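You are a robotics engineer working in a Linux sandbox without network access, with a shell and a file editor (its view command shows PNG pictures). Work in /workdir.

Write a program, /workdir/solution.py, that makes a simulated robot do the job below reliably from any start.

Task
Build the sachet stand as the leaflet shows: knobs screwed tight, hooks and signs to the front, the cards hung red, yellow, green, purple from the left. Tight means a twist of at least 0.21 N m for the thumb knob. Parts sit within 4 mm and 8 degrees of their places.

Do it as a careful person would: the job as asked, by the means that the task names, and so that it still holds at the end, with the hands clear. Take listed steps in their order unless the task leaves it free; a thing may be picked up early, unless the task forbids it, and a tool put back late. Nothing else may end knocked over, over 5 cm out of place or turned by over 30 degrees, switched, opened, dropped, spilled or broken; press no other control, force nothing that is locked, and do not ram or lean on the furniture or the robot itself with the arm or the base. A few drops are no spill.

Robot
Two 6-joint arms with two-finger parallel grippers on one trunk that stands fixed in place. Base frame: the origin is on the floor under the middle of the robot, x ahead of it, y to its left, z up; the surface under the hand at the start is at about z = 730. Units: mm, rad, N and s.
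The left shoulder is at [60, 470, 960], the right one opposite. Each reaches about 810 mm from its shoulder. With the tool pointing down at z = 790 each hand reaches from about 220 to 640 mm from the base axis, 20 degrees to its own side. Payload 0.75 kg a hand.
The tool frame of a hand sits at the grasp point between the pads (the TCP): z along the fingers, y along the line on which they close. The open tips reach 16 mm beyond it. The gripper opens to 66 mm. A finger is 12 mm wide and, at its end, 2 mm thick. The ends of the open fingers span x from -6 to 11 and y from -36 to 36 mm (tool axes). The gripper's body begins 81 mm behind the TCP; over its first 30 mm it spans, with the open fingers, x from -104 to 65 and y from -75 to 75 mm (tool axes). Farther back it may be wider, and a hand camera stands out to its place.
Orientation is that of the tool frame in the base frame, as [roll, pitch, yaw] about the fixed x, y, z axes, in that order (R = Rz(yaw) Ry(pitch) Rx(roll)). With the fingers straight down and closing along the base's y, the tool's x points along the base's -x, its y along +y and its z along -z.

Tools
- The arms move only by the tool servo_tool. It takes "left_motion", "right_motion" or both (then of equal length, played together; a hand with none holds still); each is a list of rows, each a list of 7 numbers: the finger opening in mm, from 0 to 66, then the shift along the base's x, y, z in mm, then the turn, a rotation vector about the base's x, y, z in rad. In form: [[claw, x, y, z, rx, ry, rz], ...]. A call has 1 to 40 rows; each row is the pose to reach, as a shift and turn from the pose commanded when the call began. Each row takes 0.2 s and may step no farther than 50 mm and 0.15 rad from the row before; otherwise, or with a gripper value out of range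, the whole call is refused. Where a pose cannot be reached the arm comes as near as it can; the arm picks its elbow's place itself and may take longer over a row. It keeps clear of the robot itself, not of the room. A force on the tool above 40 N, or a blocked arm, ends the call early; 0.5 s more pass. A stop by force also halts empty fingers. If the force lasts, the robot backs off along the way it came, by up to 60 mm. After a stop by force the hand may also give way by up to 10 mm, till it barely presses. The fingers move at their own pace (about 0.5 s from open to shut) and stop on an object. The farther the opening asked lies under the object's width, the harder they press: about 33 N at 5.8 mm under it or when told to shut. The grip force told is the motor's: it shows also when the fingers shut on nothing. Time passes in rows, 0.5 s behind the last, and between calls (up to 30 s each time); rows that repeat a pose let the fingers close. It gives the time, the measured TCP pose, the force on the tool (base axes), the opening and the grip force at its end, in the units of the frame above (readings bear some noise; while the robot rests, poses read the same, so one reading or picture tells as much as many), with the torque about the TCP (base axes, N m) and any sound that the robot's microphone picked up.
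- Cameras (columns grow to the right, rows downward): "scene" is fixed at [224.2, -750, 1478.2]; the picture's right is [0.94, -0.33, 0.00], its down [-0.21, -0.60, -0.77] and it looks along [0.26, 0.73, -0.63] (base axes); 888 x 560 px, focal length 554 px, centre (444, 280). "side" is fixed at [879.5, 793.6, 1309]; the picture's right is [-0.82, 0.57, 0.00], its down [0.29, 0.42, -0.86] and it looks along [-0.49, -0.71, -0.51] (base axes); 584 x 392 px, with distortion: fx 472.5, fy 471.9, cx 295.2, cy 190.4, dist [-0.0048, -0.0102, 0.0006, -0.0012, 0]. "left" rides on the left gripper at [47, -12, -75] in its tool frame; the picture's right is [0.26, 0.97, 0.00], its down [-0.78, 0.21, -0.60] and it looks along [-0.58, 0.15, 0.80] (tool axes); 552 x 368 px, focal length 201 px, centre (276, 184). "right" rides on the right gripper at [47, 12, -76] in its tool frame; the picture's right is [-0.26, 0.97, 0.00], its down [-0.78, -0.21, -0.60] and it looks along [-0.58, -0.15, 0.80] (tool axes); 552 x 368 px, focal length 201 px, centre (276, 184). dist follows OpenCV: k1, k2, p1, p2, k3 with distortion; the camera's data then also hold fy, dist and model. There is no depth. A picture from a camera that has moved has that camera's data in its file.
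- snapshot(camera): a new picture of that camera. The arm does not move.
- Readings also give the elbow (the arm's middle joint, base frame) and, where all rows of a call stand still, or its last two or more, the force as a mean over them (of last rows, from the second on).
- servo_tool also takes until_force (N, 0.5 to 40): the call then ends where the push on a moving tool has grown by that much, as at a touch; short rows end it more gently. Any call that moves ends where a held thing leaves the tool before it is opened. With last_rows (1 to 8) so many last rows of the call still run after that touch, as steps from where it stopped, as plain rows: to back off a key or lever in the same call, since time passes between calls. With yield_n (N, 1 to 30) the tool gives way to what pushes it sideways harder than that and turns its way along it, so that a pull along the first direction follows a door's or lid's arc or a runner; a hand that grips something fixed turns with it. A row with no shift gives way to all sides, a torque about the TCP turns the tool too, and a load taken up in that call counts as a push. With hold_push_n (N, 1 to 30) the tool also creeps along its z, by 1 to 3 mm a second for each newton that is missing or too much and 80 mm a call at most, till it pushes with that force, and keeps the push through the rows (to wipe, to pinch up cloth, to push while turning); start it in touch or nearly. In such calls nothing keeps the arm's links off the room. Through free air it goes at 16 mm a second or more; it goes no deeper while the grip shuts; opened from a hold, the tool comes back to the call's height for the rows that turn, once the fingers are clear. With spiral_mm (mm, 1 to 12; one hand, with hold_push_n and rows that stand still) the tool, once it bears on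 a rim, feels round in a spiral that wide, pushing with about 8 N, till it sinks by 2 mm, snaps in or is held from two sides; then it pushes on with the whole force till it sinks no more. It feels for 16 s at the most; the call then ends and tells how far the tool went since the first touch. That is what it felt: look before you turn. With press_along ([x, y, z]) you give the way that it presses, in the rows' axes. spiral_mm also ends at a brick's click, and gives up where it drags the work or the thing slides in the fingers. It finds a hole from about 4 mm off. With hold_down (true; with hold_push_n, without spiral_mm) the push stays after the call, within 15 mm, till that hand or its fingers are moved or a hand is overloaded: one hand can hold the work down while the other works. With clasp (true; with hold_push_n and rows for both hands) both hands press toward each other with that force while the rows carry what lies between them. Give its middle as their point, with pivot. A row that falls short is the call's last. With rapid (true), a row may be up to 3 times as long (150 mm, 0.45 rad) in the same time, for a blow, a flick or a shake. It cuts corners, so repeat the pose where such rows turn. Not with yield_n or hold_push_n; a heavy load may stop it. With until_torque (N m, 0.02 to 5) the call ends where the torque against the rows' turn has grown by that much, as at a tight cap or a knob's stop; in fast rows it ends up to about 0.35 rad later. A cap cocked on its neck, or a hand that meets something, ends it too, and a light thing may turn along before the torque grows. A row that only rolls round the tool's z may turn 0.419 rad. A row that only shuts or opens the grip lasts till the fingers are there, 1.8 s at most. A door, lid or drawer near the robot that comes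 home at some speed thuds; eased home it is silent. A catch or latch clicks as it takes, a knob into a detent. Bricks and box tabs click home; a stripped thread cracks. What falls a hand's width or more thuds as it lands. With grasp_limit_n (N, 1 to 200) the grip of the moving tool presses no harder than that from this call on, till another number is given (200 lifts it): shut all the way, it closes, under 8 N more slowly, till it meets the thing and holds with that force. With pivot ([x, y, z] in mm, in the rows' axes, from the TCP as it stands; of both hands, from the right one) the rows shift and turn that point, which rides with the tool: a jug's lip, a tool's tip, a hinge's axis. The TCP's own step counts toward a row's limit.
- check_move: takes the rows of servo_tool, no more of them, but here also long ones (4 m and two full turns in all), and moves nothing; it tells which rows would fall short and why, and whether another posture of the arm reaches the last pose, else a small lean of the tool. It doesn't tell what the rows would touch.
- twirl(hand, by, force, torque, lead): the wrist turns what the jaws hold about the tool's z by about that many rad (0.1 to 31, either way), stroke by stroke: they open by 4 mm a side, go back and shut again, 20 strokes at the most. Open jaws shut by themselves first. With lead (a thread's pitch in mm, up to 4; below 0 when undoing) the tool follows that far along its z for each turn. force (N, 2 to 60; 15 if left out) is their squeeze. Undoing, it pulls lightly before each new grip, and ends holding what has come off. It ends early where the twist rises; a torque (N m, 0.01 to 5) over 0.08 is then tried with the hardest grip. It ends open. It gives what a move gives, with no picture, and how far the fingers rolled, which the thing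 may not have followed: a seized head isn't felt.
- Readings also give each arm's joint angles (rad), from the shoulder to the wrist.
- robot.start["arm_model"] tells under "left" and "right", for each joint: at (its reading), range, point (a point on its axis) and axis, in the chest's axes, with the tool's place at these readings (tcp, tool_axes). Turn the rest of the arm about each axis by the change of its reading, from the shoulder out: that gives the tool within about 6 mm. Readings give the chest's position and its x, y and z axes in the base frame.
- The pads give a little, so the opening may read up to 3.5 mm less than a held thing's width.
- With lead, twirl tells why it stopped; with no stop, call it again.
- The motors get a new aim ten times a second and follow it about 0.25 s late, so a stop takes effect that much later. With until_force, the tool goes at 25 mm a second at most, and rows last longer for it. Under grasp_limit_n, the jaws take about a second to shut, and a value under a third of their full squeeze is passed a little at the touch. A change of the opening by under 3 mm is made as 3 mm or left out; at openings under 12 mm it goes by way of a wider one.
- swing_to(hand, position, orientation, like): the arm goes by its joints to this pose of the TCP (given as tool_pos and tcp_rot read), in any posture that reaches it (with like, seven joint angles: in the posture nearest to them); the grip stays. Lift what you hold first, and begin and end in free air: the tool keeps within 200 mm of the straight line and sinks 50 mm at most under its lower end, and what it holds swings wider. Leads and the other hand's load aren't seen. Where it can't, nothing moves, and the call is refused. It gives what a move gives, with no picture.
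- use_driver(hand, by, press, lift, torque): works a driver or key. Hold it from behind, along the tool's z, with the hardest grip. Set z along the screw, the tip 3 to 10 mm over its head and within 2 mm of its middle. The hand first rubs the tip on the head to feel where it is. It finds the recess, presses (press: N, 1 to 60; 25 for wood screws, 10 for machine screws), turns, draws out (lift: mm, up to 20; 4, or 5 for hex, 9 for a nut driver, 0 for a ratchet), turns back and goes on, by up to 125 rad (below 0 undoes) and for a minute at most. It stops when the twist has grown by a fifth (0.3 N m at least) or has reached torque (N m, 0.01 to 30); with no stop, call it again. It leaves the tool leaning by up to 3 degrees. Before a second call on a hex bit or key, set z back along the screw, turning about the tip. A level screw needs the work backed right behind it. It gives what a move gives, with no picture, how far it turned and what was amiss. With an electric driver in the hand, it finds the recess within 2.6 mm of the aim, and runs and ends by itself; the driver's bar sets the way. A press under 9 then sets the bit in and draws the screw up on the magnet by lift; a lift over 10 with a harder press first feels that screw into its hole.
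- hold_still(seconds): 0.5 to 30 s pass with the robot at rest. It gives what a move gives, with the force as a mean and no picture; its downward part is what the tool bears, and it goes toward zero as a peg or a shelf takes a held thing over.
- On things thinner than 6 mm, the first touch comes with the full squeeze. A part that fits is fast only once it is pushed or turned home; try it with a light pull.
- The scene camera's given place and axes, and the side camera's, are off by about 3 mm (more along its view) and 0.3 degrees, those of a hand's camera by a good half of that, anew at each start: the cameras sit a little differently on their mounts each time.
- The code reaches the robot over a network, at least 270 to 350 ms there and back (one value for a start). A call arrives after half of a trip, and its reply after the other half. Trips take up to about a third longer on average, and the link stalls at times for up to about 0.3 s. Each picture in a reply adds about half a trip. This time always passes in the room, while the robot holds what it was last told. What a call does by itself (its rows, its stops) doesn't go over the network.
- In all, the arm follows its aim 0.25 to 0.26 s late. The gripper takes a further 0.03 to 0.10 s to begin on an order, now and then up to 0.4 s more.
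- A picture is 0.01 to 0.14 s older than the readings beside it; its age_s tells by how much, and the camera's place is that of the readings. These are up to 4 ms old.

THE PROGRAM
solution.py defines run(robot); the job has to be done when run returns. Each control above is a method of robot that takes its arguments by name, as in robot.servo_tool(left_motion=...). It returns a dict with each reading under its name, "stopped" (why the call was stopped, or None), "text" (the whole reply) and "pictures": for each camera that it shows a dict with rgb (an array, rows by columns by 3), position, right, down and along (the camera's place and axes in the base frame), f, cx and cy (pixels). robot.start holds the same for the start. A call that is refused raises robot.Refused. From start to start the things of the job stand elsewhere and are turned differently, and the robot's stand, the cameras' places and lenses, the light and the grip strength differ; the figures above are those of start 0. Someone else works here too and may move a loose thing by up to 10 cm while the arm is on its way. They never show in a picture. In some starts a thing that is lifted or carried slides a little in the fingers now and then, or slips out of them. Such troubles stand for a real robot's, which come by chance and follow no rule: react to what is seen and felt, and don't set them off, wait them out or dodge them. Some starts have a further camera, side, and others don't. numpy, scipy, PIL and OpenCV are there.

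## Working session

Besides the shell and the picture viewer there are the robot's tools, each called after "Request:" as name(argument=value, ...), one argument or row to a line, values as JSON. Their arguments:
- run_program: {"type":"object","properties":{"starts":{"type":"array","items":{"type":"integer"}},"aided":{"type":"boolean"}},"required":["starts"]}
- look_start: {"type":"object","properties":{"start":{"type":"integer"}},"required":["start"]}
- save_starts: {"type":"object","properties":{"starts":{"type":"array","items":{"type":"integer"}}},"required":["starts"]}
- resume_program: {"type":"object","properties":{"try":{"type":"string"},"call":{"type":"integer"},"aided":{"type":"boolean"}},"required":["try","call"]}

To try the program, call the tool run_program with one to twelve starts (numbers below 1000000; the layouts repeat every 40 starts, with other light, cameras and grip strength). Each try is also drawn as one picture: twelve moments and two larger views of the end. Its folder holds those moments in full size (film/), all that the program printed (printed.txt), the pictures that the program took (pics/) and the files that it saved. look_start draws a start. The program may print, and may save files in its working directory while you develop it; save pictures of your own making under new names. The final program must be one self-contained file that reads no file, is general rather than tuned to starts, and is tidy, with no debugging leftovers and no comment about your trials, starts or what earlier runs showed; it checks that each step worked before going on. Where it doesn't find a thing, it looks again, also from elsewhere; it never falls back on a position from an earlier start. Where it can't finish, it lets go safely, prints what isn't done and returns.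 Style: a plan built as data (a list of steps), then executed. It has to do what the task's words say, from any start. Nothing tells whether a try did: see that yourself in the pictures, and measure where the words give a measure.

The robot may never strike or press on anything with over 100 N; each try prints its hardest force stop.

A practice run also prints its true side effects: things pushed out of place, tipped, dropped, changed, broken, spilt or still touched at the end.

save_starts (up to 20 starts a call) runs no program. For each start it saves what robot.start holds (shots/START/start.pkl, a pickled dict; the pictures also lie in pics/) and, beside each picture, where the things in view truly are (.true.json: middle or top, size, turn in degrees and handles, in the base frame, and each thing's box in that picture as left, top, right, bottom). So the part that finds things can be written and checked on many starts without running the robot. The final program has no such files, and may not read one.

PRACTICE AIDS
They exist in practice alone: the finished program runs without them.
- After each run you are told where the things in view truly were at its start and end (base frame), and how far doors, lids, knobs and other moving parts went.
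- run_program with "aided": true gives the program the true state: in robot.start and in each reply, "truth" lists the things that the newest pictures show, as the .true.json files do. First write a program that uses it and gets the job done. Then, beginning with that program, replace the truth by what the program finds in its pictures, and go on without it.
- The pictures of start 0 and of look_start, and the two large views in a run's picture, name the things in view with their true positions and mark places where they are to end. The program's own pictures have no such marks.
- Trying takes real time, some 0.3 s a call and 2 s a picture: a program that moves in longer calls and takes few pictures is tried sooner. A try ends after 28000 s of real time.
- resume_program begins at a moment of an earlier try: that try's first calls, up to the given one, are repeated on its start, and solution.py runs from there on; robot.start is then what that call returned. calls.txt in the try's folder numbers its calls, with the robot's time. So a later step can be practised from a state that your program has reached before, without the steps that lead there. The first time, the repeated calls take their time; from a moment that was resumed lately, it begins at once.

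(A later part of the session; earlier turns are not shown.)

```bash
cd /workdir && ./H 46 61 325 362 "xxxx" 190 | head -60; ./O 46 61 0.8 2 350:left 351:right 354:left 354:right
```

```text
[328 880] look left z0.7 p1:91/45 foot:97/156 plate:96/28 bar:80/279 (0.1s)
[328 880] look right z1.3 foot:91/165 bar:98/251 (0.1s)
[328 880] look left z0.0 (0.0s)
[328 880] look right z0.4 k1:93/83 (0.0s)
[328 880] held knob 1 in tool 3.1 0.0 6.5 | y179 t1 d[ 3.5 -0.3 -1.3] y-67 t3 | ref d[ 2.7 -0.2 0.3] y-89 t0
[328 880] hover [-1.2 0.1 5.0 | -0.6 0.2 0.2] sd 0.3 0.3 0.4 Fz 2
[329 888] feel_in [-1.6 1.2 -5.1 | -0.1 0.4 0.3] sd 0.8 0.8 0.9 Fz 11
[330 891] push_home [-0.5 1.8 -9.1 | 0.5 0.0 -0.2] sd 0.9 1.0 1.0 Fz 10
[333 892] look left z4.9 p1:82/39 foot:98/156 plate:96/28 bar:78/271 (0.1s)
[333 892] look right z2.7 foot:93/172 bar:49/235 (0.1s)
[333 892] SHIFTED knob 1 0.0 0.0 0.0
[333 892] look left z0.0 (0.0s)
[333 892] look right z6.5 k1:96/81 (0.0s)
[333 892] held knob 1 in tool 6.6 -0.1 2.3 | y178 t44 d[ 2.6 0.2 -0.1] y-74 t44 | ref d[ 0.8 -2.1 0.3] y-90 t1
[333 892] home False 1.3 1.7 3.0 tilt 43.6
[334 896] lifted (356.0 -197.4 981.8 | 179.1 -13.2 -0.5) gap 26.8 sq 33 F [-1. 0. -4.]
[336 896] look left z4.9 p1:95/42 foot:97/155 plate:96/25 bar:81/290 (0.1s)
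[336 896] look right z3.1 foot:91/163 bar:95/248 (0.1s)
[336 896] SHIFTED knob 1 -0.0 -0.1 -10.0
[336 896] look left z0.0 (0.0s)
[336 896] look right z2.2 k1:96/101 (0.0s)
[336 896] held knob 1 in tool 6.3 -0.3 3.1 | y177 t44 d[ 4. -0.1 -0.1] y-75 t45 | ref d[ 2.8 -0.2 0.3] y-89 t0
[341 912] look left z1.0 p1:94/62 foot:95/189 plate:96/28 bar:90/99 (0.1s)
[341 912] look right z1.6 p1:87/8 foot:90/91 plate:100/19 bar:88/107 (0.1s)
[341 912] look left z0.0 (0.0s)
[341 912] look right z0.6 k1:96/99 (0.0s)
[341 912] held knob 1 in tool 6.3 -0.3 3.3 | y178 t7 d[ 2.9 -0. -0.1] y-68 t8 | ref d[ 2.7 -0.2 0.3] y-89 t0
[346 920] look left z1.3 p1:97/57 foot:97/178 plate:97/41 bar:96/93 (0.1s)
[346 920] look right z1.2 p1:75/12 foot:86/72 plate:69/13 bar:76/67 (0.2s)
[346 920] look left z0.0 (0.0s)
[346 920] look right z0.1 k1:96/100 (0.0s)
[346 920] held knob 1 in tool 6.3 -0.3 3.2 | y177 t5 d[ 3.9 -0.4 -0.1] y-69 t5 | ref d[ 2.8 -0.2 0.3] y-89 t0
[349 929] hover [0.8 -1.3 13.5 | -3.4 -0.6 -2.3] sd 0.7 0.8 1.2 Fz 12
[350 935] feel_in [-2.8 0.8 -6.4 | -2.2 0.5 -2.2] sd 0.8 1.3 1.6 Fz 18
[351 939] push_home [-1.6 1.7 -5.8 | 0.2 1.0 0.1] sd 0.9 1.4 1.7 Fz 22
[354 940] look left z0.9 p1:77/6 foot:97/158 plate:95/40 bar:91/107 (0.1s)
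[354 940] look right z4.4 p1:66/12 foot:76/138 bar:88/231 (0.1s)
[354 940] look left z0.0 (0.0s)
[354 940] look right z3.4 k1:30/104 (0.1s)
[354 940] held knob 1 in tool 6.3 -0.3 3.3 | y180 t1 d[ 3.4 -0.9 2.2] y-73 t41 | ref d[0.9 1.9 0.3] y-90 t2
[354 940] home True -3.8 0.5 1.6 tilt 1.2
[355 944] <servo_tool> heard: thud, thud
[358 946] look right z2.8 k1:14/99 foot:80/176 plate:80/5 p1:58/36 bar:94/441 (0.2s)
[358 946] look left z1.1 foot:94/174 plate:100/21 bar:70/90 (0.1s)
[358 946] verify knob 1 -5.2 moved -0.3 -0.1 0.0 est [ 359. -196. 967.] y179 t0 d[ 230.3 406.7 -221.3] y-80 t0
[358 946] !! set the right knob on its stud: the knob 1 is not where it was
[362 953] look scene z2.3 RT:84/125 LT:88/287 foot:87/217 plate:94/19 header:95/21 red:79/38 yellow:82/39 green:85/38 purple:84/38 p1:80/38 p2:93/47 h1:96/32 h2:96/33 h3:94/34 h4:91/35 k1:23
```

View /workdir/v/a.png

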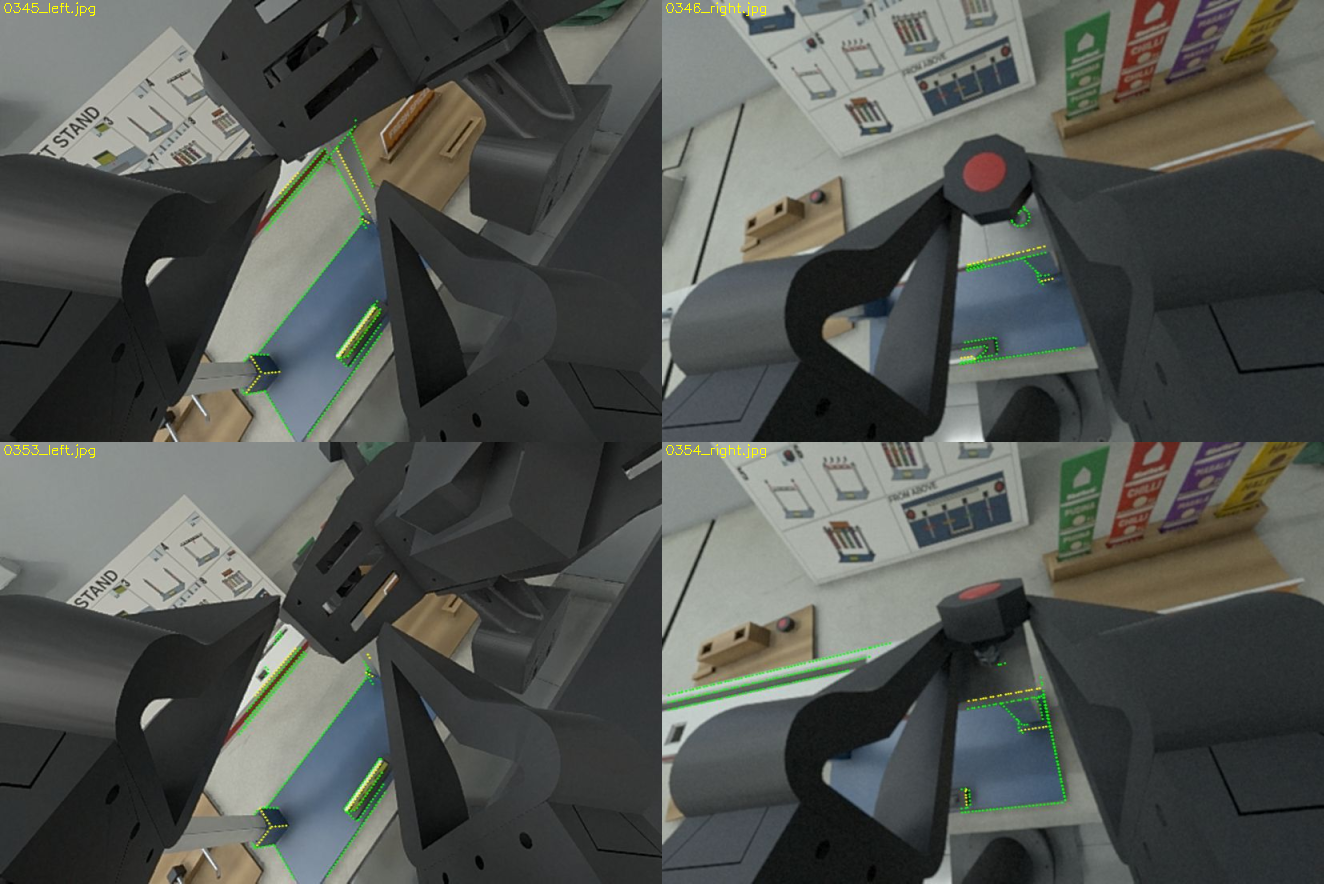

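```bash
cd /workdir; ls src dev runs | head -150; wc -c src/*.py
```

```text
dev:
__pycache__
base.py
cal1.py
cal2.py
cal3.py
cams17.pkl
core.py
dry.py
dryall.py
drybar.py
dryfoot.py
ed.py
err1.py
fit17.pkl
footlim.py
hooks.py
k_foot_old.txt
kin.py
layouts.pkl
log.py
par.json
rc.py
rp.py
shapes0.py
slides.py
slv.py
src_ctx11
src_ctx12
src_ctx7
st1.py
surv.py
t1.py
t2.py
t3.py
t4.py
t_mat.py
why.py
why2.py
x1.py
x10.py
x11.py
x12.py
x2.py
x3.py
x4.py
x5.py
x50.py
x6.py
x7.py
x8.py
x9.py

runs:
002_start1
004_start0
005_start17
006_start10
007_start33
008_start17
009_start17
010_start17
011_start17
012_start17
013_start17
014_start17
015_start17
016_start17
017_start17
018_start17
019_start17
020_start17
021_start17
022_start17
023_start17
024_start17
025_start17
026_start17
027_start17
028_start17
029_start17
030_start17
031_start17
032_start17
033_start17
034_start17
035_start17
036_start17
037_start0
037_start12
037_start16
037_start18
037_start22
037_start26
037_start27
037_start28
037_start29
037_start4
037_start5
037_start9
038_start22
038_start28
039_start22
039_start28
039_start29
039_start4
040_start1
040_start10
040_start20
040_start25
041_start1
041_start10
041_start13
041_start17
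041_start20
041_start22
041_start25
041_start3
041_start36
041_start7
042_start10
042_start13
042_start2
042_start22
042_start29
042_start3
042_start32
042_start35
042_start36
042_start6
042_start7
042_start9
043_start36
044_start43
044_start44
044_start45
044_start46
044_start47
044_start48
044_start49
044_start51
044_start52
044_start54
044_start62
044_start69
045_start44
045_start45
045_start46
045_start47
045_start48
  2273 src/a_maths.py
  3357 src/b_kinematics.py
  6861 src/c_shape.py
  6651 src/d_parts.py
  6251 src/e_picture.py
 18335 src/f_estimate.py
  7995 src/g_arm.py
 15641 src/h_cell.py
 24309 src/i_find.py
  3932 src/j_hands.py
 12680 src/k_foot.py
 13372 src/l_seat.py
  7850 src/m_ways.py
  2194 src/n_bar.py
  4154 src/o_knobs.py
  3590 src/p_cards.py
 11703 src/z_job.py
151148 total
```

```bash
cd /workdir; cat src/p_cards.py src/z_job.py
```

```text
# ---------------------------------------------------------------- the cards

TIP_Y, HANG_Y, HANGING, THREADING, TUG = WIRE[2, 1], -36.0, 137.7, 128.0, 14.0


class Wire(Seat):
    """A card's seat on a hook: it hangs plumb, halfway along the wire."""

    def frame(self, estimate):
        hole = apply(estimate.pose(self.on), self.place[:3, 3])
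        return flat(*hole[:2], hole[2] - HANGING, yaw_of(estimate.pose("bar")))

    def approach(self, height, *_):
        return pose((0, TIP_Y - HANG_Y - height - 6, WIRE[2, 2] - WIRE[1, 2] + HANGING - THREADING))


def card_seat(hook, y=HANG_Y):
    place = pose((0, y, np.interp(y, WIRE[::-1, 1], WIRE[::-1, 2])))
    return Wire(hook, place, 0, (0, 0, HANGING), play=(3, 2, 1, 6), care=(1, 0.2, 1), skill="hang")


class CardWork(KnobWork):
    def on_wire(self, hand, hook, y, rise=HANGING - THREADING):
        """The tool's pose with the held card at that place along a hook's wire, raised so that the wire is in mid hole."""
        return self.tool_for(hand, shifted(card_seat(hook, y).frame(self.estimate), rise * Z))

    def along_wire(self, name, hook):
        return apply(self.estimate.relative(name, hook), (0, 0, THREADING))[1]

    def run_along(self, hand, hook, end):
        """Moves the held card along the wire, to that place."""
        start = self.along_wire(self.arms[hand].held, hook)
        places = np.linspace(start, end, int(abs(end - start) / 4.5) + 2)
        self.follow(hand, [self.arms[hand].solve(self.on_wire(hand, hook, y)) for y in places[int(end > start):]])

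    def threaded(self, hand, hook):
        """How far the wire has gone through the held card. A card that misses it bends the arm and tips the stand back."""
        before = self.estimate.save()
        self.estimate.loosen("bar", [0, 0, 0, rad(2.5), 0, 0], pose(-POST_LENGTH * Z))
        for camera in (*(self.witness or ["scene"]), hand):
            self.look(camera, self.company("bar"))
        way = self.along_wire(self.arms[hand].held, hook) - TIP_Y
        self.estimate.restore(before)
        return way

    def hang(self, hand, seat):
        """Runs the card's hole along the wire from its tip, then draws the card down: the wire has to stop it."""
        arm, hook, marks = self.arms[hand], seat.on, self.near(seat.on, 200)
        self.travel(hand, self.on_wire(hand, hook, TIP_Y - 28))
        self.call_witness(hand, seat)
        self.watch(hand, marks, () if self.witness else ("scene", "side"), True)
        self.slide(hand, self.on_wire(hand, hook, TIP_Y - 10), 6)
        for _ in range(3):
            self.watch(hand, marks, (), self.misses > 0)
            goal, point = self.on_wire(hand, hook, TIP_Y - 10), self.held_point(hand, (0, 0, THREADING))
            within = tolerance(1.8, 4, 3, axis=self.pose("bar")[:3, 1])
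            if arm.fewest_joints(goal, point, within)[1] < 1.3:
                break
            self.settle(hand, goal, within, point, 3)
        self.run_along(hand, hook, TIP_Y + 16)
        if self.threaded(hand, hook) > 7:
            self.run_along(hand, hook, HANG_Y)
            self.urge(hand, self.line(hand, self.on_wire(hand, hook, HANG_Y, -TUG), 4))
            drop = -self.offset(arm.held, seat)[2]
            self.rest(hand)
            if abs(drop) < 0.75 * TUG:
                return
        self.misses += 1
        self.unhang(hand, hook)
        self.estimate.loosen(arm.held, 2 * CREEP, self.pads_on(arm.held))
        raise Trouble("the wire has missed the card's hole")

    def unhang(self, hand, hook):
        self.run_along(hand, hook, TIP_Y - 28)


# ---------------------------------------------------------------- the job

LEFT, RIGHT = 0, 1
SIGN_SEATS = {"plate": PLATE_SEAT, "header": Seat("bar", pose((0, SLOT_Y, 4)), 10, (75, 0, 0), (1.5, 0), (2.5, 0), (6, 0), (0, 8))}


@dataclass
class Errand:
    """A part on its way: the hand and the grip that carry it, and the seat that it goes to next."""
    name: str
    hand: str
    grip: int
    seat: Seat
    tries: int = 0
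    delivered: bool = False


class Job(CardWork):
    def __init__(self, robot):
        super().__init__(robot)
        self.fitted, self.seats, self.shunned, self.errand = {}, {}, [], None

    def spare(self, kind):
        return [n for n in self.things() if kind_of(n) == kind and n not in self.fitted.values()]

    def unsettle(self):
        """Whatever was touched may have given way a little; the frame sways in its sockets and the hooks rock in their holes."""
        for name, seat in self.seats.items():
            if kind_of(name) == "hook":
                self.presume(name, seat)
        for name in BASES:
            self.estimate.loosen(name, spread(0.5, 0, 0, 0.15))
        if "bar" in self.fitted:
            self.estimate.loosen("bar", spread(1.5, 0.1, 0.1, 0.3))
            for side in (LEFT, RIGHT):
                self.estimate.loosen(self.fitted["post", side], spread(0, 0.4, 0, 0), pose(POST_LENGTH * Z))

    def hook_under(self, name):
        parent = self.estimate.frames[name].parent
        return parent if parent and kind_of(parent) == "hook" else None

    def freed(self, name):
        """The pose in which a part has come free of where it is."""
        if self.hook_under(name):
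            return self.pose(name) @ card_seat(self.hook_under(name)).approach(22)
        return shifted(self.pose(name), (KINDS[kind_of(name)].snug + 8) * Z)

    def pick_up(self, names, goals, relays):
        """Takes the part that has the easiest way."""
        ways = {n: self.way_for(n, self.freed(n), goals, relays, self.shunned) for n in ([self.errand.name] if self.errand else names)}
        name = min(ways, key=lambda n: ways[n][0])
        if ways[name][0] == np.inf:
            raise Trouble(f"no hand can take the {name} to its place")
        (hand, number, seat), kind, hook = ways[name][1][0], KINDS[kind_of(name)], self.hook_under(name)
        self.errand = Errand(name, hand, number, seat)
        self.shunned.append((name, hand, number))
        self.park(OTHER[hand])
        self.unsettle()
        self.take(hand, name, kind.grips[number])
        if hook:
            self.unhang(hand, hook)
        else:
            self.lift(hand, kind.snug, 25)
        if name == "bar":
            self.watch(hand, [], ("scene", "side"))

    def handiest(self, hand, seats):
        """The seat that suits the arm best with the part as it is held, if any does."""
        arm, obstacles = self.arms[hand], self.obstacles(hand, [OTHER[hand]])
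        strains = [sum(self.strain(hand, self.tool_for(hand, seat.frame(self.estimate) @ seat.approach(height)), arm.gap + 16, obstacles)
                       for height in (10, 24)) for seat in seats]
        return seats[int(np.argmin(strains))] if min(strains, default=np.inf) < np.inf else None

    def bring(self, role, names, goals, relays=lambda name: []):
        """Takes one of these parts to one of the goals. It goes on from wherever an earlier attempt left the part.

        A part that will not go into its seat is left somewhere else, to be taken with another grip.
        """
        if ("post", RIGHT) not in self.fitted and norm(self.foot_state()[:2] - self.station[:2]) > 25:
            self.bring_foot()
        for _ in range(6):
            if len(self.free_hands()) == 2:
                if self.errand and self.errand.delivered and self.still_seated(self.errand.name, self.errand.seat):
                    return self.tick_off(role)
                self.pick_up(names, goals, relays)
            errand = self.errand
            errand.tries += 1
            if errand.tries > 2:
                errand.seat, errand.tries = self.handiest(errand.hand, relays(errand.name)) or errand.seat, 1
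                self.shunned += [(errand.name, errand.hand, errand.grip)] * 2
            self.unsettle()
            getattr(self, errand.seat.skill)(errand.hand, errand.seat)
            errand.delivered = any(errand.seat.on == goal.on and np.allclose(errand.seat.place, goal.place) for goal in goals)
            self.let_go(errand.hand, errand.seat)
            if errand.delivered:
                return self.tick_off(role)
        raise Trouble(f"the {self.errand.name} does not get to its place")

    def still_seated(self, name, seat):
        """Takes another look at a part that did not seem to sit in its seat."""
        if self.refound != name:
            self.refind(name)
        return self.estimate.frames[name].parent == seat.on and self.sits(name, seat)

    def tick_off(self, role):
        name, seat = self.errand.name, self.errand.seat
        self.fitted[role], self.seats[name], self.errand, self.shunned, self.misses = name, seat, None, [], 0

    def vacant(self, seats):
        """Those of the seats that hold no part."""
        parts = np.array([self.pose(n)[:3, 3] for n in self.things() if n not in BASES])
        return [seat for seat in seats if norm(parts - seat.frame(self.estimate)[:3, 3], axis=1).min() > 14]

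    def fit_sign(self, name):
        self.bring(name, [name], [SIGN_SEATS[name]])

    def fit_post(self, side):
        self.bring(("post", side), self.spare("post"), socket_seats(side), lambda name: self.vacant(socket_seats(LEFT) * side))

    def fit_bar(self):
        self.bring("bar", ["bar"], [stud_seat(SOCKETS[RIGHT][0])], self.free_places)
        for side in (LEFT, RIGHT):
            post = self.fitted["post", side]
            R = self.estimate.relative(post, "bar")[:3, :3]
            self.estimate.put(post, "bar", pose((SOCKETS[side][0], 0, 0), R) @ pose(-POST_LENGTH * Z), np.zeros(6))
            self.estimate.loosen(post, spread(0.4, 0.8, 0.2, 1.5), pose(POST_LENGTH * Z))

    def fit_knob(self, side):
        self.bring(("knob", side), self.spare("knob"), knob_seats(self.fitted["post", side]), lambda name: self.vacant(KNOB_PERCHES))

    def tighten(self, side):
        self.unsettle()
        self.screw(self.fitted["knob", side])

    def fit_hook(self, number):
        *holes, goal = [hole_seat("bar", x, HOOK_Y, BAR_THICKNESS) for x in HOOK_HOLES[:number + 1]]
        holes += [hole_seat("left tray", *guess.base[:3, 3]) for guess in HOOK_RACK]
        self.bring(("hook", number), self.spare("hook"), [goal], lambda name: self.vacant(holes) + self.side_places(name))

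    def side_places(self, name):
        """Other places for a hook that lies on its side."""
        rise = self.pose(name)[2, 0]
        return self.free_places(name, Ry(-np.sign(rise) * np.pi / 2)) if abs(rise) > 0.7 else []

    def fit_card(self, number):
        goal, *hooks = [card_seat(self.fitted["hook", n]) for n in range(number, 4)]
        self.bring(("card", number), [COLOURS[number] + " card"], [goal], lambda name: self.vacant(hooks))

    def inspect(self):
        """Looks the stand over for parts that have left their seats."""
        self.unsettle()
        self.look_afresh()
        middle = apply(self.pose("bar"), (0, -20, -40))
        self.view(middle, 300, [self.view(middle, 300, (), HANDS, X - Z)], HANDS, X - Z)
        loose = [name for name in self.seats if kind_of(name) in ("plate", "hook", "card", "header")]
        for name in [name for name in loose if self.borne_out(name, self.views[-2:]) < -1.5]:
            if not self.still_seated(name, self.seats[name]):
                raise Trouble(f"the {name} has left its place")

    def clear_hands(self):
        for hand in HANDS:
            self.park(hand)

    def withdraw(self, hand):
        """Takes the strain off a hand and draws it back from whatever it is near."""
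        arm = self.arms[hand]
        self.rest(hand)
        if not arm.held and arm.opening == 0:
            self.fingers(hand, float(np.clip(arm.gap + 16, 20, 66)))
        for _ in range(3 if arm.held == "bar" else 1):
            if self.clearance(hand, [arm.q], self.obstacles(hand))[0] > 12:
                return
            if not arm.held:
                self.slide(hand, backed(arm.true_pose(), 40))
            elif kind_of(arm.held) == "card":
                self.slide(hand, shifted(arm.true_pose(), -45 * self.pose(arm.held)[:3, 1]))
            else:
                self.lift(hand, KINDS[kind_of(arm.held)].snug)

    def recover(self, trouble):
        for hand in HANDS:
            self.withdraw(hand)
        self.witness = ()
        self.look_afresh()
        if isinstance(trouble, Lost):
            self.refind(trouble.name)

    def put_aside(self, hand):
        """Sets the held part down on the free place that suits the arm best."""
        name = self.arms[hand].held
        seat = self.handiest(hand, self.free_places(name))
        if seat:
            self.set_down(hand, seat)
            self.fingers(hand, min(self.arms[hand].gap + 16, 66))
            self.release(hand, None)
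            self.back_off(hand, name)

    def stand_down(self):
        """Lets go and takes the hands clear, as far as that can be done."""
        for action, hand in product((self.withdraw, self.put_aside, self.park), HANDS):
            if action != self.put_aside or self.arms[hand].held:
                with suppress(Trouble, self.robot.Refused):
                    action(hand)

    def carry_out(self, step):
        """Tries a step until it has worked; tells whether it has."""
        trouble = None
        for _ in range(step.attempts):
            try:
                if trouble:
                    self.recover(trouble)
                self.roll_call(self.snap("scene"))
                step.action(self, *step.arguments)
                return True
            except (Trouble, self.robot.Refused) as error:
                trouble = error
                print(f"{step.title}: {error}")
        return False


@dataclass
class Step:
    title: str
    action: callable
    arguments: tuple = ()
    attempts: int = 12


SIDES = {"right": RIGHT, "left": LEFT}
PLAN = [
    Step("find the trays and the foot", Job.find_bases),
    Step("find the parts on the right tray", Job.survey_right_tray),
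    Step("find the parts on the left tray", Job.survey_left_tray),
    Step("bring the foot within reach", Job.bring_foot),
    Step("put the price plate into its holder", Job.fit_sign, ("plate",)),
    *(Step(f"stand the {word} post in its socket", Job.fit_post, (side,)) for word, side in SIDES.items()),
    Step("lay the cross bar on the posts", Job.fit_bar),
    *(step for word, side in SIDES.items() for step in (Step(f"set the {word} knob on its stud", Job.fit_knob, (side,)),
                                                        Step(f"screw the {word} knob tight", Job.tighten, (side,)))),
    *(Step(f"put a hook into hole {number + 1}", Job.fit_hook, (number,)) for number in (3, 2, 1, 0)),
    *(Step(f"hang the {colour} card", Job.fit_card, (number,)) for number, colour in enumerate(COLOURS)),
    Step("put the header into the bar's slot", Job.fit_sign, ("header",)),
    Step("see that all parts have kept their places", Job.inspect, attempts=2),
    Step("take the hands clear", Job.clear_hands)]


def run(robot):
    job, steps = Job(robot), list(PLAN)
    while steps and job.carry_out(steps[0]):
        steps.pop(0)
    if steps:
        job.stand_down()
        print("Not done:", "; ".join(step.title for step in steps))
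    else:
        print("The stand is built.")
```

```bash
cd /workdir; cat src/l_seat.py src/o_knobs.py src/j_hands.py
```

```text
# ---------------------------------------------------------------- putting a held part into its seat

@dataclass
class Seat:
    """Where a part belongs on another, and how it finds its way in. Vectors are in the part's axes.

    The part comes down tilted so that its leading corner enters first, a little inside the hole. It is then rubbed
    toward that corner of the hole and from side to side until it drops in.
    """
    on: str
    place: np.ndarray
    depth: float
    corner: tuple = (0, 0, 0)
    tilt: tuple = (0, 0)
    inset: tuple = (0, 0)
    slide: tuple = (0, 0)
    rub: tuple = (3, 3)
    press: float = 4.0
    force: float = 7.0
    aim: float = 0.8
    dip: float = 1.5
    toll: float = 0.0
    play: tuple = (0.5, 1.5, 0.2, 1.5)
    droop: float = 0.0
    care: tuple = (1, 1, 1)
    skill: str = "insert"

    def frame(self, estimate):
        return estimate.pose(self.on) @ self.place

    def approach(self, height, tilted=1.0, inset=1.0):
        """The part's pose against its seated one, with its leading corner at that height above the rim."""
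        toward = np.sign(self.corner[:2])
        R = turn(tilted * rad([-self.tilt[1] * toward[1], self.tilt[0] * toward[0], 0]))
        return pose(np.r_[-inset * toward * self.inset, self.depth + height] + self.corner - R @ self.corner, R)


CREEP = np.r_[0.6, 0.1, 0.6, rad([0.15, 1.2, 0.15])]
SLIDE = np.r_[4, 0.2, 4, rad([0.5, 7, 0.5])]
SINKING = np.r_[1.5, 0.2, 4.5, rad([0.5, 2.5, 0.5])]


class Seating(FootWork):
    misses = 0

    def presume(self, name, seat):
        """Takes a part to rest in its seat, with no more doubt than its play there."""
        T = inv(self.pose(seat.on)) @ seat.frame(self.estimate) @ pose(R=Rx(rad(seat.droop)))
        self.estimate.put(name, seat.on, T, np.zeros(6))
        self.estimate.loosen(name, spread(*seat.play), pose(seat.corner))

    def held_point(self, hand, point):
        arm = self.arms[hand]
        return apply(self.estimate.relative(arm.held, arm.tool), point)

    def offset(self, name, seat):
        """How far a part's leading corner is from its place, in the part's axes."""
        return apply(inv(seat.frame(self.estimate)) @ self.pose(name), seat.corner) - seat.corner

    def swayed(self, hand, q, point, shift):
        """Readings at which the wrist alone has moved a point of the tool sideways."""
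        J = jacobian(hand, q, apply(forward(hand, q), point))[[0, 1, 5], 3:] * [[1], [1], [60]]
        return q + np.r_[0, 0, 0, np.linalg.solve(J.T @ J + 400 * np.eye(3), J.T @ np.r_[shift[:2], 0])]

    def feel_in(self, hand, seat, vigour=1.0, rounds=2.5):
        """Lands the part on the rim and rubs it about."""
        arm, frame, point = self.arms[hand], seat.frame(self.estimate), self.held_point(hand, seat.corner)
        axes, start = frame[:3, :2], self.offset(arm.held, seat)[2] - seat.depth
        drop = lambda height: arm.solve(self.tool_for(hand, frame @ seat.approach(height)))
        path = [arm.q + drop(height) - drop(start) for height in np.linspace(start, min(start - 2, -seat.dip), 4)[1:]]
        landed = path[-1]
        path += [landed] * 2
        for share in np.linspace(0, 1, int(8 * rounds) + 1)[1:]:
            angle = 2 * np.pi * rounds * share
            shift = np.sign(seat.corner[:2]) * seat.slide * share + vigour * np.sqrt(share) * np.multiply(seat.rub, [np.cos(angle), np.sin(angle)])
            path.append(self.swayed(hand, landed, point, axes @ shift))
        path += [self.swayed(hand, landed, point, axes @ (np.sign(seat.corner[:2]) * seat.slide))] * 2
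        force = np.r_[0, 0, 0, 0.4, np.linspace(0.8, 1.2, len(path) - 4)] * seat.press
        self.urge(hand, path, np.outer(force, arm.pressing(point, -Z)))

    def push_home(self, hand, seat, way, force, rock=1.5):
        """Brings the part upright over the middle of its seat, then pushes it down by that much, rocking a little."""
        arm = self.arms[hand]
        now, sunk, count = arm.true_pose(), self.sunk(hand, seat), int(way / 3) + 1
        upright = self.tool_for(hand, seat.frame(self.estimate) @ seat.approach(-sunk, 0, 0))
        path = [arm.solve(between(now, upright, share, PAD)) for share in (0.5, 1, 1)]
        path += [arm.solve(shifted(upright, -Z * way * (i + 1) / count)) for i in range(count)]
        path += [self.swayed(hand, path[-1], PAD, shift) for shift in ring(0, 0, rock, 5)] + path[-1:]
        forces = np.r_[[0.5 * seat.press] * 3, np.linspace(seat.press, force, count), [force] * 6]
        self.urge(hand, path, np.outer(forces, arm.pressing(PAD, -Z)))

    def pads_on(self, name):
        return self.estimate.relative(self.estimate.frames[name].parent, name) @ pose(PAD)

    def call_witness(self, hand, seat):
        """Takes the idle hand's camera to where it tells most about how the held part stands to its seat."""
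        arm, idle, estimate = self.arms[hand], self.arms[OTHER[hand]], self.estimate
        name, picture, point = arm.held, self.snap(hand), apply(self.pose(arm.held), seat.corner)
        seated = arm.boxes(arm.solve(self.tool_for(hand, seat.frame(estimate))), 50)
        obstacles, names = {idle.hand: np.concatenate([self.obstacles(idle.hand), seated])}, {name, *self.near(seat.on, 200)}
        outlooks = [self.easiest([o for far in (160, 230) for o in self.outlooks(idle.hand, point, far, way, far / 20)], obstacles)
                    for way in slants((35, 55, 75), 30)]
        before, posture, options = estimate.save(), (idle.q, idle.load), []
        estimate.loosen(name, SLIDE, self.pads_on(name))
        estimate.P = prior = estimate.forecast(picture, names) + 0.05 * estimate.P
        picture.name = idle.hand
        for outlook in filter(lambda outlook: outlook.hand, outlooks):
            idle.q, estimate.P = idle.solve(outlook.pose), prior
            idle.load = gravity_load(idle.hand, idle.q)
            estimate.P = estimate.forecast(self.masked(picture), names)
            axes, doubt = self.pose(name)[:3, :3] * seat.care, estimate.doubt(name, seat.on, seat.corner)[:3, :3]
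            options.append((np.sqrt(np.trace(axes.T @ doubt @ axes)) + 0.012 * outlook.cost, outlook.pose))
        estimate.restore(before)
        (idle.q, idle.load), self.witness = posture, ()
        for _, T in sorted(options, key=cost_of)[:3]:
            with suppress(NoWay):
                self.travel(idle.hand, T)
                self.witness = (idle.hand,)
                return

    def slides(self, hand, carried):
        """How a held part may have moved in the fingers: any way, straight down when carried, or not after all."""
        arm = self.arms[hand]
        pads, down = self.pads_on(arm.held), -arm.true_pose()[2, :3]
        plumb, undone = pads @ pose(R=Ry(np.arctan2(down[0], down[2]))), inv(self.estimate.relative(arm.held, arm.tool)) @ arm.taken
        yield Suspicion(SLIDE, pads, margin=0.05 if self.misses else 0.1)
        if norm(apply(undone, pads[:3, 3]) - pads[:3, 3]) > 6:
            yield Suspicion(2 * CREEP, pads, undone, 0.02)
        if carried:
            yield Suspicion(SINKING, plumb, pose(10 * plumb[:3, 2]), 0.02 if self.misses else 0.06)

    def watch(self, hand, marks, cameras=(), carried=False):
        """Looks at the surroundings of a held part, then at the part, which may have slid in the fingers."""
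        name = self.arms[hand].held
        pictures = [self.snap(camera) for camera in (*self.witness, hand, *cameras) if camera in self.grey]
        marks = [n for n in marks if n != name]
        fits = [self.look(picture.name, marks, picture) for picture in pictures]
        shares = [fit.share for fit in fits if sum(fit.counts.values()) > 150]
        if shares and max(shares) < 0.45:
            raise Lost(marks[0])
        self.estimate.loosen(name, CREEP, self.pads_on(name))
        self.suspect(pictures[:len(self.witness) + 1], name, list(self.slides(hand, carried)))
        for picture in pictures:
            self.look(picture.name, [name], picture)

    def hover(self, hand, seat, height, marks, error=(0, 0)):
        """Holds the part just above the rim, as well aimed as the joints allow."""
        arm = self.arms[hand]
        for first in (True, False, False):
            self.watch(hand, marks, ("scene", "side") * (first and not self.witness), first)
            goal = self.tool_for(hand, seat.frame(self.estimate) @ seat.approach(height) @ pose((*error, 0)))
            point, within = self.held_point(hand, seat.corner), tolerance(seat.aim, 2.5, 0.9)
            if arm.fewest_joints(goal, point, within)[1] < 1.4:
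                return
            self.settle(hand, goal, within, point, 3)

    def sunk(self, hand, seat):
        return seat.depth - self.offset(self.arms[hand].held, seat)[2]

    def lift(self, hand, snug, beyond=12.0):
        """Raises the held part; while it is still snug in a seat, in short pulls, so that it does not wedge."""
        arm = self.arms[hand]
        start, last, rock, up = arm.true_pose(), -9.0, 1.0, self.pose(arm.held)[:3, 2]
        up = up if snug and angle_between(up, Z) < 6 else Z
        for _ in range(int(snug / 12) + 8):
            risen = arm.true_pose()[2, 3] - start[2, 3]
            if risen > snug - 4:
                if risen < snug + beyond - 6:
                    clear = self.line(hand, shifted(start, max(snug + 6, risen + 6) * up), 8)
                    far = arm.solve(within_reach(hand, shifted(start, max(snug + beyond, risen + 12) * up), 600))
                    self.follow(hand, clear + [far] * bool(joint_room(far) > 0))
                return
            rock, last = (1.0 if risen > last + 3 else min(rock + 1.5, 6)), risen
            path = self.line(hand, shifted(start, (risen + (14 if rock == 1 else 8)) * up), 4)
            path += path[-1:] * 4 * (rock > 1)
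            path = [self.swayed(hand, q, PAD, shift) for q, shift in zip(path, ring(0, 0, rock, len(path)))] + path[-1:]
            self.urge(hand, path, arm.pressing(PAD, (0.5 + rock) * Z))
        self.rest(hand)
        raise Trouble(f"the {arm.held} is stuck")

    def press_in(self, hand, seat):
        """Pushes a part that has found its seat all the way home; tells whether it got there."""
        slow = 0
        while slow < (3 if self.sunk(hand, seat) > 5 else 1) and self.sunk(hand, seat) > 0.5:
            before = self.sunk(hand, seat)
            way = np.clip(seat.depth - before, 1, 4 if slow else 5 if before < 4 else 8 if before < 20 else 14)
            self.push_home(hand, seat, way, seat.force, 1.5 + 1.5 * slow)
            if self.sunk(hand, seat) > seat.depth - 2.5:
                return True
            slow = slow + 1 if self.sunk(hand, seat) < before + 2.5 else 0
        return False

    def is_home(self, name, seat):
        """Tells whether a part stands upright at the bottom of its seat, not on its rim and not beside it."""
        offset, tilt = self.offset(name, seat), angle_between(self.pose(name)[:3, 2], seat.frame(self.estimate)[:3, 2])
        return -5 < offset[2] < min(4, 0.6 * seat.depth) and norm(offset[:2]) < 6 and tilt < 10

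    def insert(self, hand, seat):
        """Puts the held part into its seat, or lifts it out and tries again, aiming ever wider round the seat."""
        self.travel(hand, self.tool_for(hand, seat.frame(self.estimate) @ seat.approach(20)))
        self.call_witness(hand, seat)
        name, marks = self.arms[hand].held, self.near(seat.on, 200)
        for _ in range(6):
            wide = np.clip(self.misses - 1, 0, 8) ** 0.5
            self.hover(hand, seat, 5, marks, wide * np.array([np.cos(2.4 * self.misses), np.sin(2.4 * self.misses)]))
            self.feel_in(hand, seat, 1 + 0.4 * min(self.misses, 3))
            if self.press_in(hand, seat):
                self.rest(hand)
                self.watch(hand, marks)
                if self.is_home(name, seat):
                    return
            self.misses += 1
            self.lift(hand, self.sunk(hand, seat))
            self.estimate.loosen(name, 2 * CREEP, self.pads_on(name))
        raise Trouble(f"the {name} does not go in")

    def set_down(self, hand, seat):
        """Lowers the held part onto a flat place until it bears on it."""
        arm = self.arms[hand]
        self.travel(hand, self.tool_for(hand, seat.frame(self.estimate) @ seat.approach(20)))
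        self.watch(hand, self.near(arm.held), ("scene", "side"), True)
        self.urge(hand, self.line(hand, self.tool_for(hand, seat.frame(self.estimate) @ seat.approach(-2)), 4))
        self.rest(hand)

    def sits(self, name, seat):
        return bool(np.all(np.abs(self.offset(name, seat)) < 3.5 + 2 * spread(*seat.play)[:3]))

    def let_go(self, hand, seat):
        """Leaves the held part in its seat, and sees that it sits there."""
        self.fingers(hand, min(self.arms[hand].gap + 17, 66))
        name = self.release(hand, seat.on)
        self.presume(name, seat)
        self.back_off(hand, name)
        pictures = [self.snap(camera) for camera in (hand, *self.witness)]
        self.verify(pictures, name, self.near(name, 200), spread(4, 5))
        self.witness, self.misses = (), 0
        if not self.sits(name, seat):
            raise Trouble(f"the {name} does not sit in its place")
        self.presume(name, seat)
        for picture in pictures:
            self.look(picture.name, [name], picture)


# ---------------------------------------------------------------- the knobs

PITCH, LEAD_IN, THREAD = 1.25, 5.0, 6.9
BITING, TIGHT = 0.25, 0.45
KNOB_PERCHES = [Seat("bar", flat(x, -2, BAR_THICKNESS, k * np.pi / 2), 0, play=(2, 0.5, 0.3, 8), skill="set_down")
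                for x in (-108, -62, 0, 62, 108) for k in range(4)]


def knob_seats(post):
    return [Seat(post, flat(0, 0, STUD_TOP - LEAD_IN, k * np.pi / 2), LEAD_IN, rub=(3.5, 3.5), press=3, dip=3, force=5,
                 play=(0.5, 1, 1.5, 4)) for k in range(4)]


class KnobWork(BarWork):
    def knob_gap(self, name):
        return self.estimate.relative(name, "bar")[2, 3] - BAR_THICKNESS

    def straddle(self, name):
        """Puts the fingers of the better placed hand round a knob, on its axis and with the wrist wound back."""
        frame = self.estimate.frames[name]
        frame.base = frame.base @ pose(R=Rotation.align_vectors([self.pose(name)[2, :3]], [Z])[0].as_matrix())
        height = 20.0 - self.knob_gap(name)
        options = []
        for hand in HANDS:
            obstacles = self.obstacles(hand, [name, OTHER[hand]])
            for grip in (pose((0, 0, height), Rz(k * np.pi / 4) @ DOWN) for k in range(8)):
                q = self.arms[hand].solve(self.pose(name) @ grip)
                options.append((self.strain(hand, self.pose(name) @ grip, 42, obstacles) + 40 * abs(SIDE[hand] * q[5] + 2.42), hand, grip))
        cost, hand, grip = min(options, key=lambda option: option[0])
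        if cost == np.inf:
            raise Trouble(f"no hand can turn the {name}")
        self.park(OTHER[hand])
        self.reach_for(hand, name, grip, 42)
        return hand

    def wind(self, hand, room, free):
        """Turns a gripped knob by one stroke, freely at first and then in short steps. Tells whether it has come to a stop.

        The twist that is read includes the wrist's friction, and a weak grip rides over the knob's corners before it reads much.
        """
        arm, bites = self.arms[hand], 0
        end = SIDE[hand] * arm.q[5] + room
        if free > 0.5:
            self.roll(hand, min(free, room), until_torque=0.2)
        for _ in range(30):
            left = end - SIDE[hand] * arm.q[5]
            if bites > 1 or left < 0.07:
                break
            slipped = self.roll(hand, min(0.14 if bites else 0.26, left))
            bites += sum([arm.twist > BITING, arm.twist > TIGHT, bool(slipped and bites)])
        if arm.twist > 0.15:
            self.roll(hand, -arm.twist / STIFFNESS[5] * 1000)
        return bites > 1

    def unscrew(self, hand, angle):
        while angle > 0:
            way = min(angle, SIDE[hand] * self.arms[hand].q[5] + HIGHEST[5] - 0.12)
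            self.fingers(hand, 0)
            self.roll(hand, -way)
            self.fingers(hand, 42)
            angle -= way
            if angle > 0:
                self.roll(hand, 1.5 * np.pi)

    def screw(self, name):
        """Screws a knob down until it stops. If it stops above the bar it has caught askew, and is turned back."""
        hand = self.straddle(name)
        arm, turned = self.arms[hand], 0.0
        start = arm.q[5]
        room = (HIGHEST[5] - 0.12 - SIDE[hand] * start) // (np.pi / 4) * np.pi / 4
        for _ in range(16):
            if not 24 < self.fingers(hand, 0) < 31:
                raise Trouble(f"the fingers did not close on the {name}")
            stopped = self.wind(hand, room, min(self.knob_gap(name) - 0.55, THREAD - turned / (2 * np.pi) * PITCH) / PITCH * 2 * np.pi)
            stroke = SIDE[hand] * (arm.q[5] - start)
            turned += stroke
            self.fingers(hand, 42)
            if not stopped:
                self.roll(hand, -np.round(stroke / (np.pi / 4)) * np.pi / 4)
            self.estimate.loosen(name, spread(0.1, 0.1, 1.2, 10))
            self.look(hand, [name, "bar"])
            if stopped and self.knob_gap(name) > 3.5:
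                self.unscrew(hand, turned + 0.5)
                raise Trouble(f"the {name} has caught askew")
            if stopped:
                return self.back_off(hand, name)
        raise Trouble(f"the {name} does not get tight")


# ---------------------------------------------------------------- taking hold and letting go

PAD, STANDOFF = np.array([2.5, 0, 5.0]), 27.0


def grip_at(point, closing, approach):
    """The tool's pose in a thing's frame, with the middle of the pads at that point."""
    y, z = unit(closing), unit(approach)
    R = np.c_[np.cross(y, z), y, z]
    return pose(point - R @ PAD, R)


def backed(T, distance):
    return T @ pose((0, 0, -distance))


class Hands(Survey):
    def near(self, name, radius=260):
        """The things around one thing, itself first."""
        middle = self.pose(name)[:3, 3]
        return [name] + [n for n in self.things() if n != name and norm(self.pose(n)[:2, 3] - middle[:2]) < radius]

    def standing_off(self, hand, name, T, distance):
        """Readings up to that far back from a tool pose, as the arm's length and the room allow."""
        arm, obstacles = self.arms[hand], self.obstacles(hand, [name, OTHER[hand]])
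        for far in np.arange(distance, STANDOFF, -9):
            q = arm.solve(within_reach(hand, backed(T, far)))
            if joint_room(q) > 0.02 and self.clearance(hand, [q], obstacles, arm.opening)[0] > 6:
                return q
        return arm.solve(backed(T, STANDOFF))

    def reach_for(self, hand, name, grip, opening):
        """Brings the open fingers round a thing."""
        arm = self.arms[hand]
        arm.opening = opening
        self.travel(hand, arm.pose_at(self.standing_off(hand, name, self.pose(name) @ grip, 2 * STANDOFF)))
        picture = self.snap(hand)
        self.roll_call(picture)
        self.verify([picture], name, self.near(name), spread(10, 2, 1, 6))
        self.slide(hand, backed(self.pose(name) @ grip, STANDOFF))
        self.look(hand, self.near(name))
        self.settle(hand, backed(self.pose(name) @ grip, STANDOFF), tolerance(2, 5, 2, axis=arm.true_pose()[:3, 2]), PAD, 2)
        self.slide(hand, self.pose(name) @ grip, 8)
        if self.settle(hand, self.pose(name) @ grip, tolerance(1.3, 1.5, 2, axis=arm.true_pose()[:3, 2]), PAD, 3) > 4:
            raise Lost(name, "keeps the fingers off")

    def back_off(self, hand, name):
        """Draws the open fingers straight back from a thing, and then a little farther."""
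        start = self.arms[hand].true_pose()
        path = self.line(hand, backed(start, STANDOFF), 9)
        self.follow(hand, path + list(np.linspace(path[-1], self.standing_off(hand, name, start, 1.8 * STANDOFF), 3)[1:]))

    def take(self, hand, name, grip):
        """Closes the fingers on a thing; from then on it rides with the tool, flat between the pads."""
        arm, estimate = self.arms[hand], self.estimate
        self.reach_for(hand, name, grip.skew @ grip.pose, grip.opening)
        if not max(grip.width - 3.6, 0.4 * grip.width) < self.fingers(hand, 0) < grip.width + 2.5:
            raise Lost(name, "is not between the fingers")
        estimate.frames[name].base = estimate.frames[name].base @ grip.skew
        estimate.attach(name, arm.tool)
        arm.held, arm.grasp = name, arm.gap
        self.align_with_pads(hand, grip.pose)
        arm.taken = estimate.relative(name, arm.tool)

    def align_with_pads(self, hand, grip):
        arm, estimate = self.arms[hand], self.estimate
        name, pads = arm.held, pose(PAD)
        estimate.loosen(name, [0.5, 3, 0.5, rad(5), rad(1.2), rad(5)], grip @ pads)
        for _ in range(2):
            off = inv(pads) @ estimate.relative(name, arm.tool) @ grip @ pads
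            A = np.zeros((6, len(estimate.P)))
            A[:, estimate.frames[name].columns] = adjoint(inv(grip @ pads))
            estimate.observe(A[1::2], -np.r_[off[:3, 3], rotvec(off[:3, :3])][1::2], [0.25, rad(0.7), rad(0.7)])

    def tool_for(self, hand, T):
        """The tool's pose at which the held thing has this pose."""
        arm = self.arms[hand]
        return T @ inv(self.estimate.relative(arm.held, arm.tool))
```

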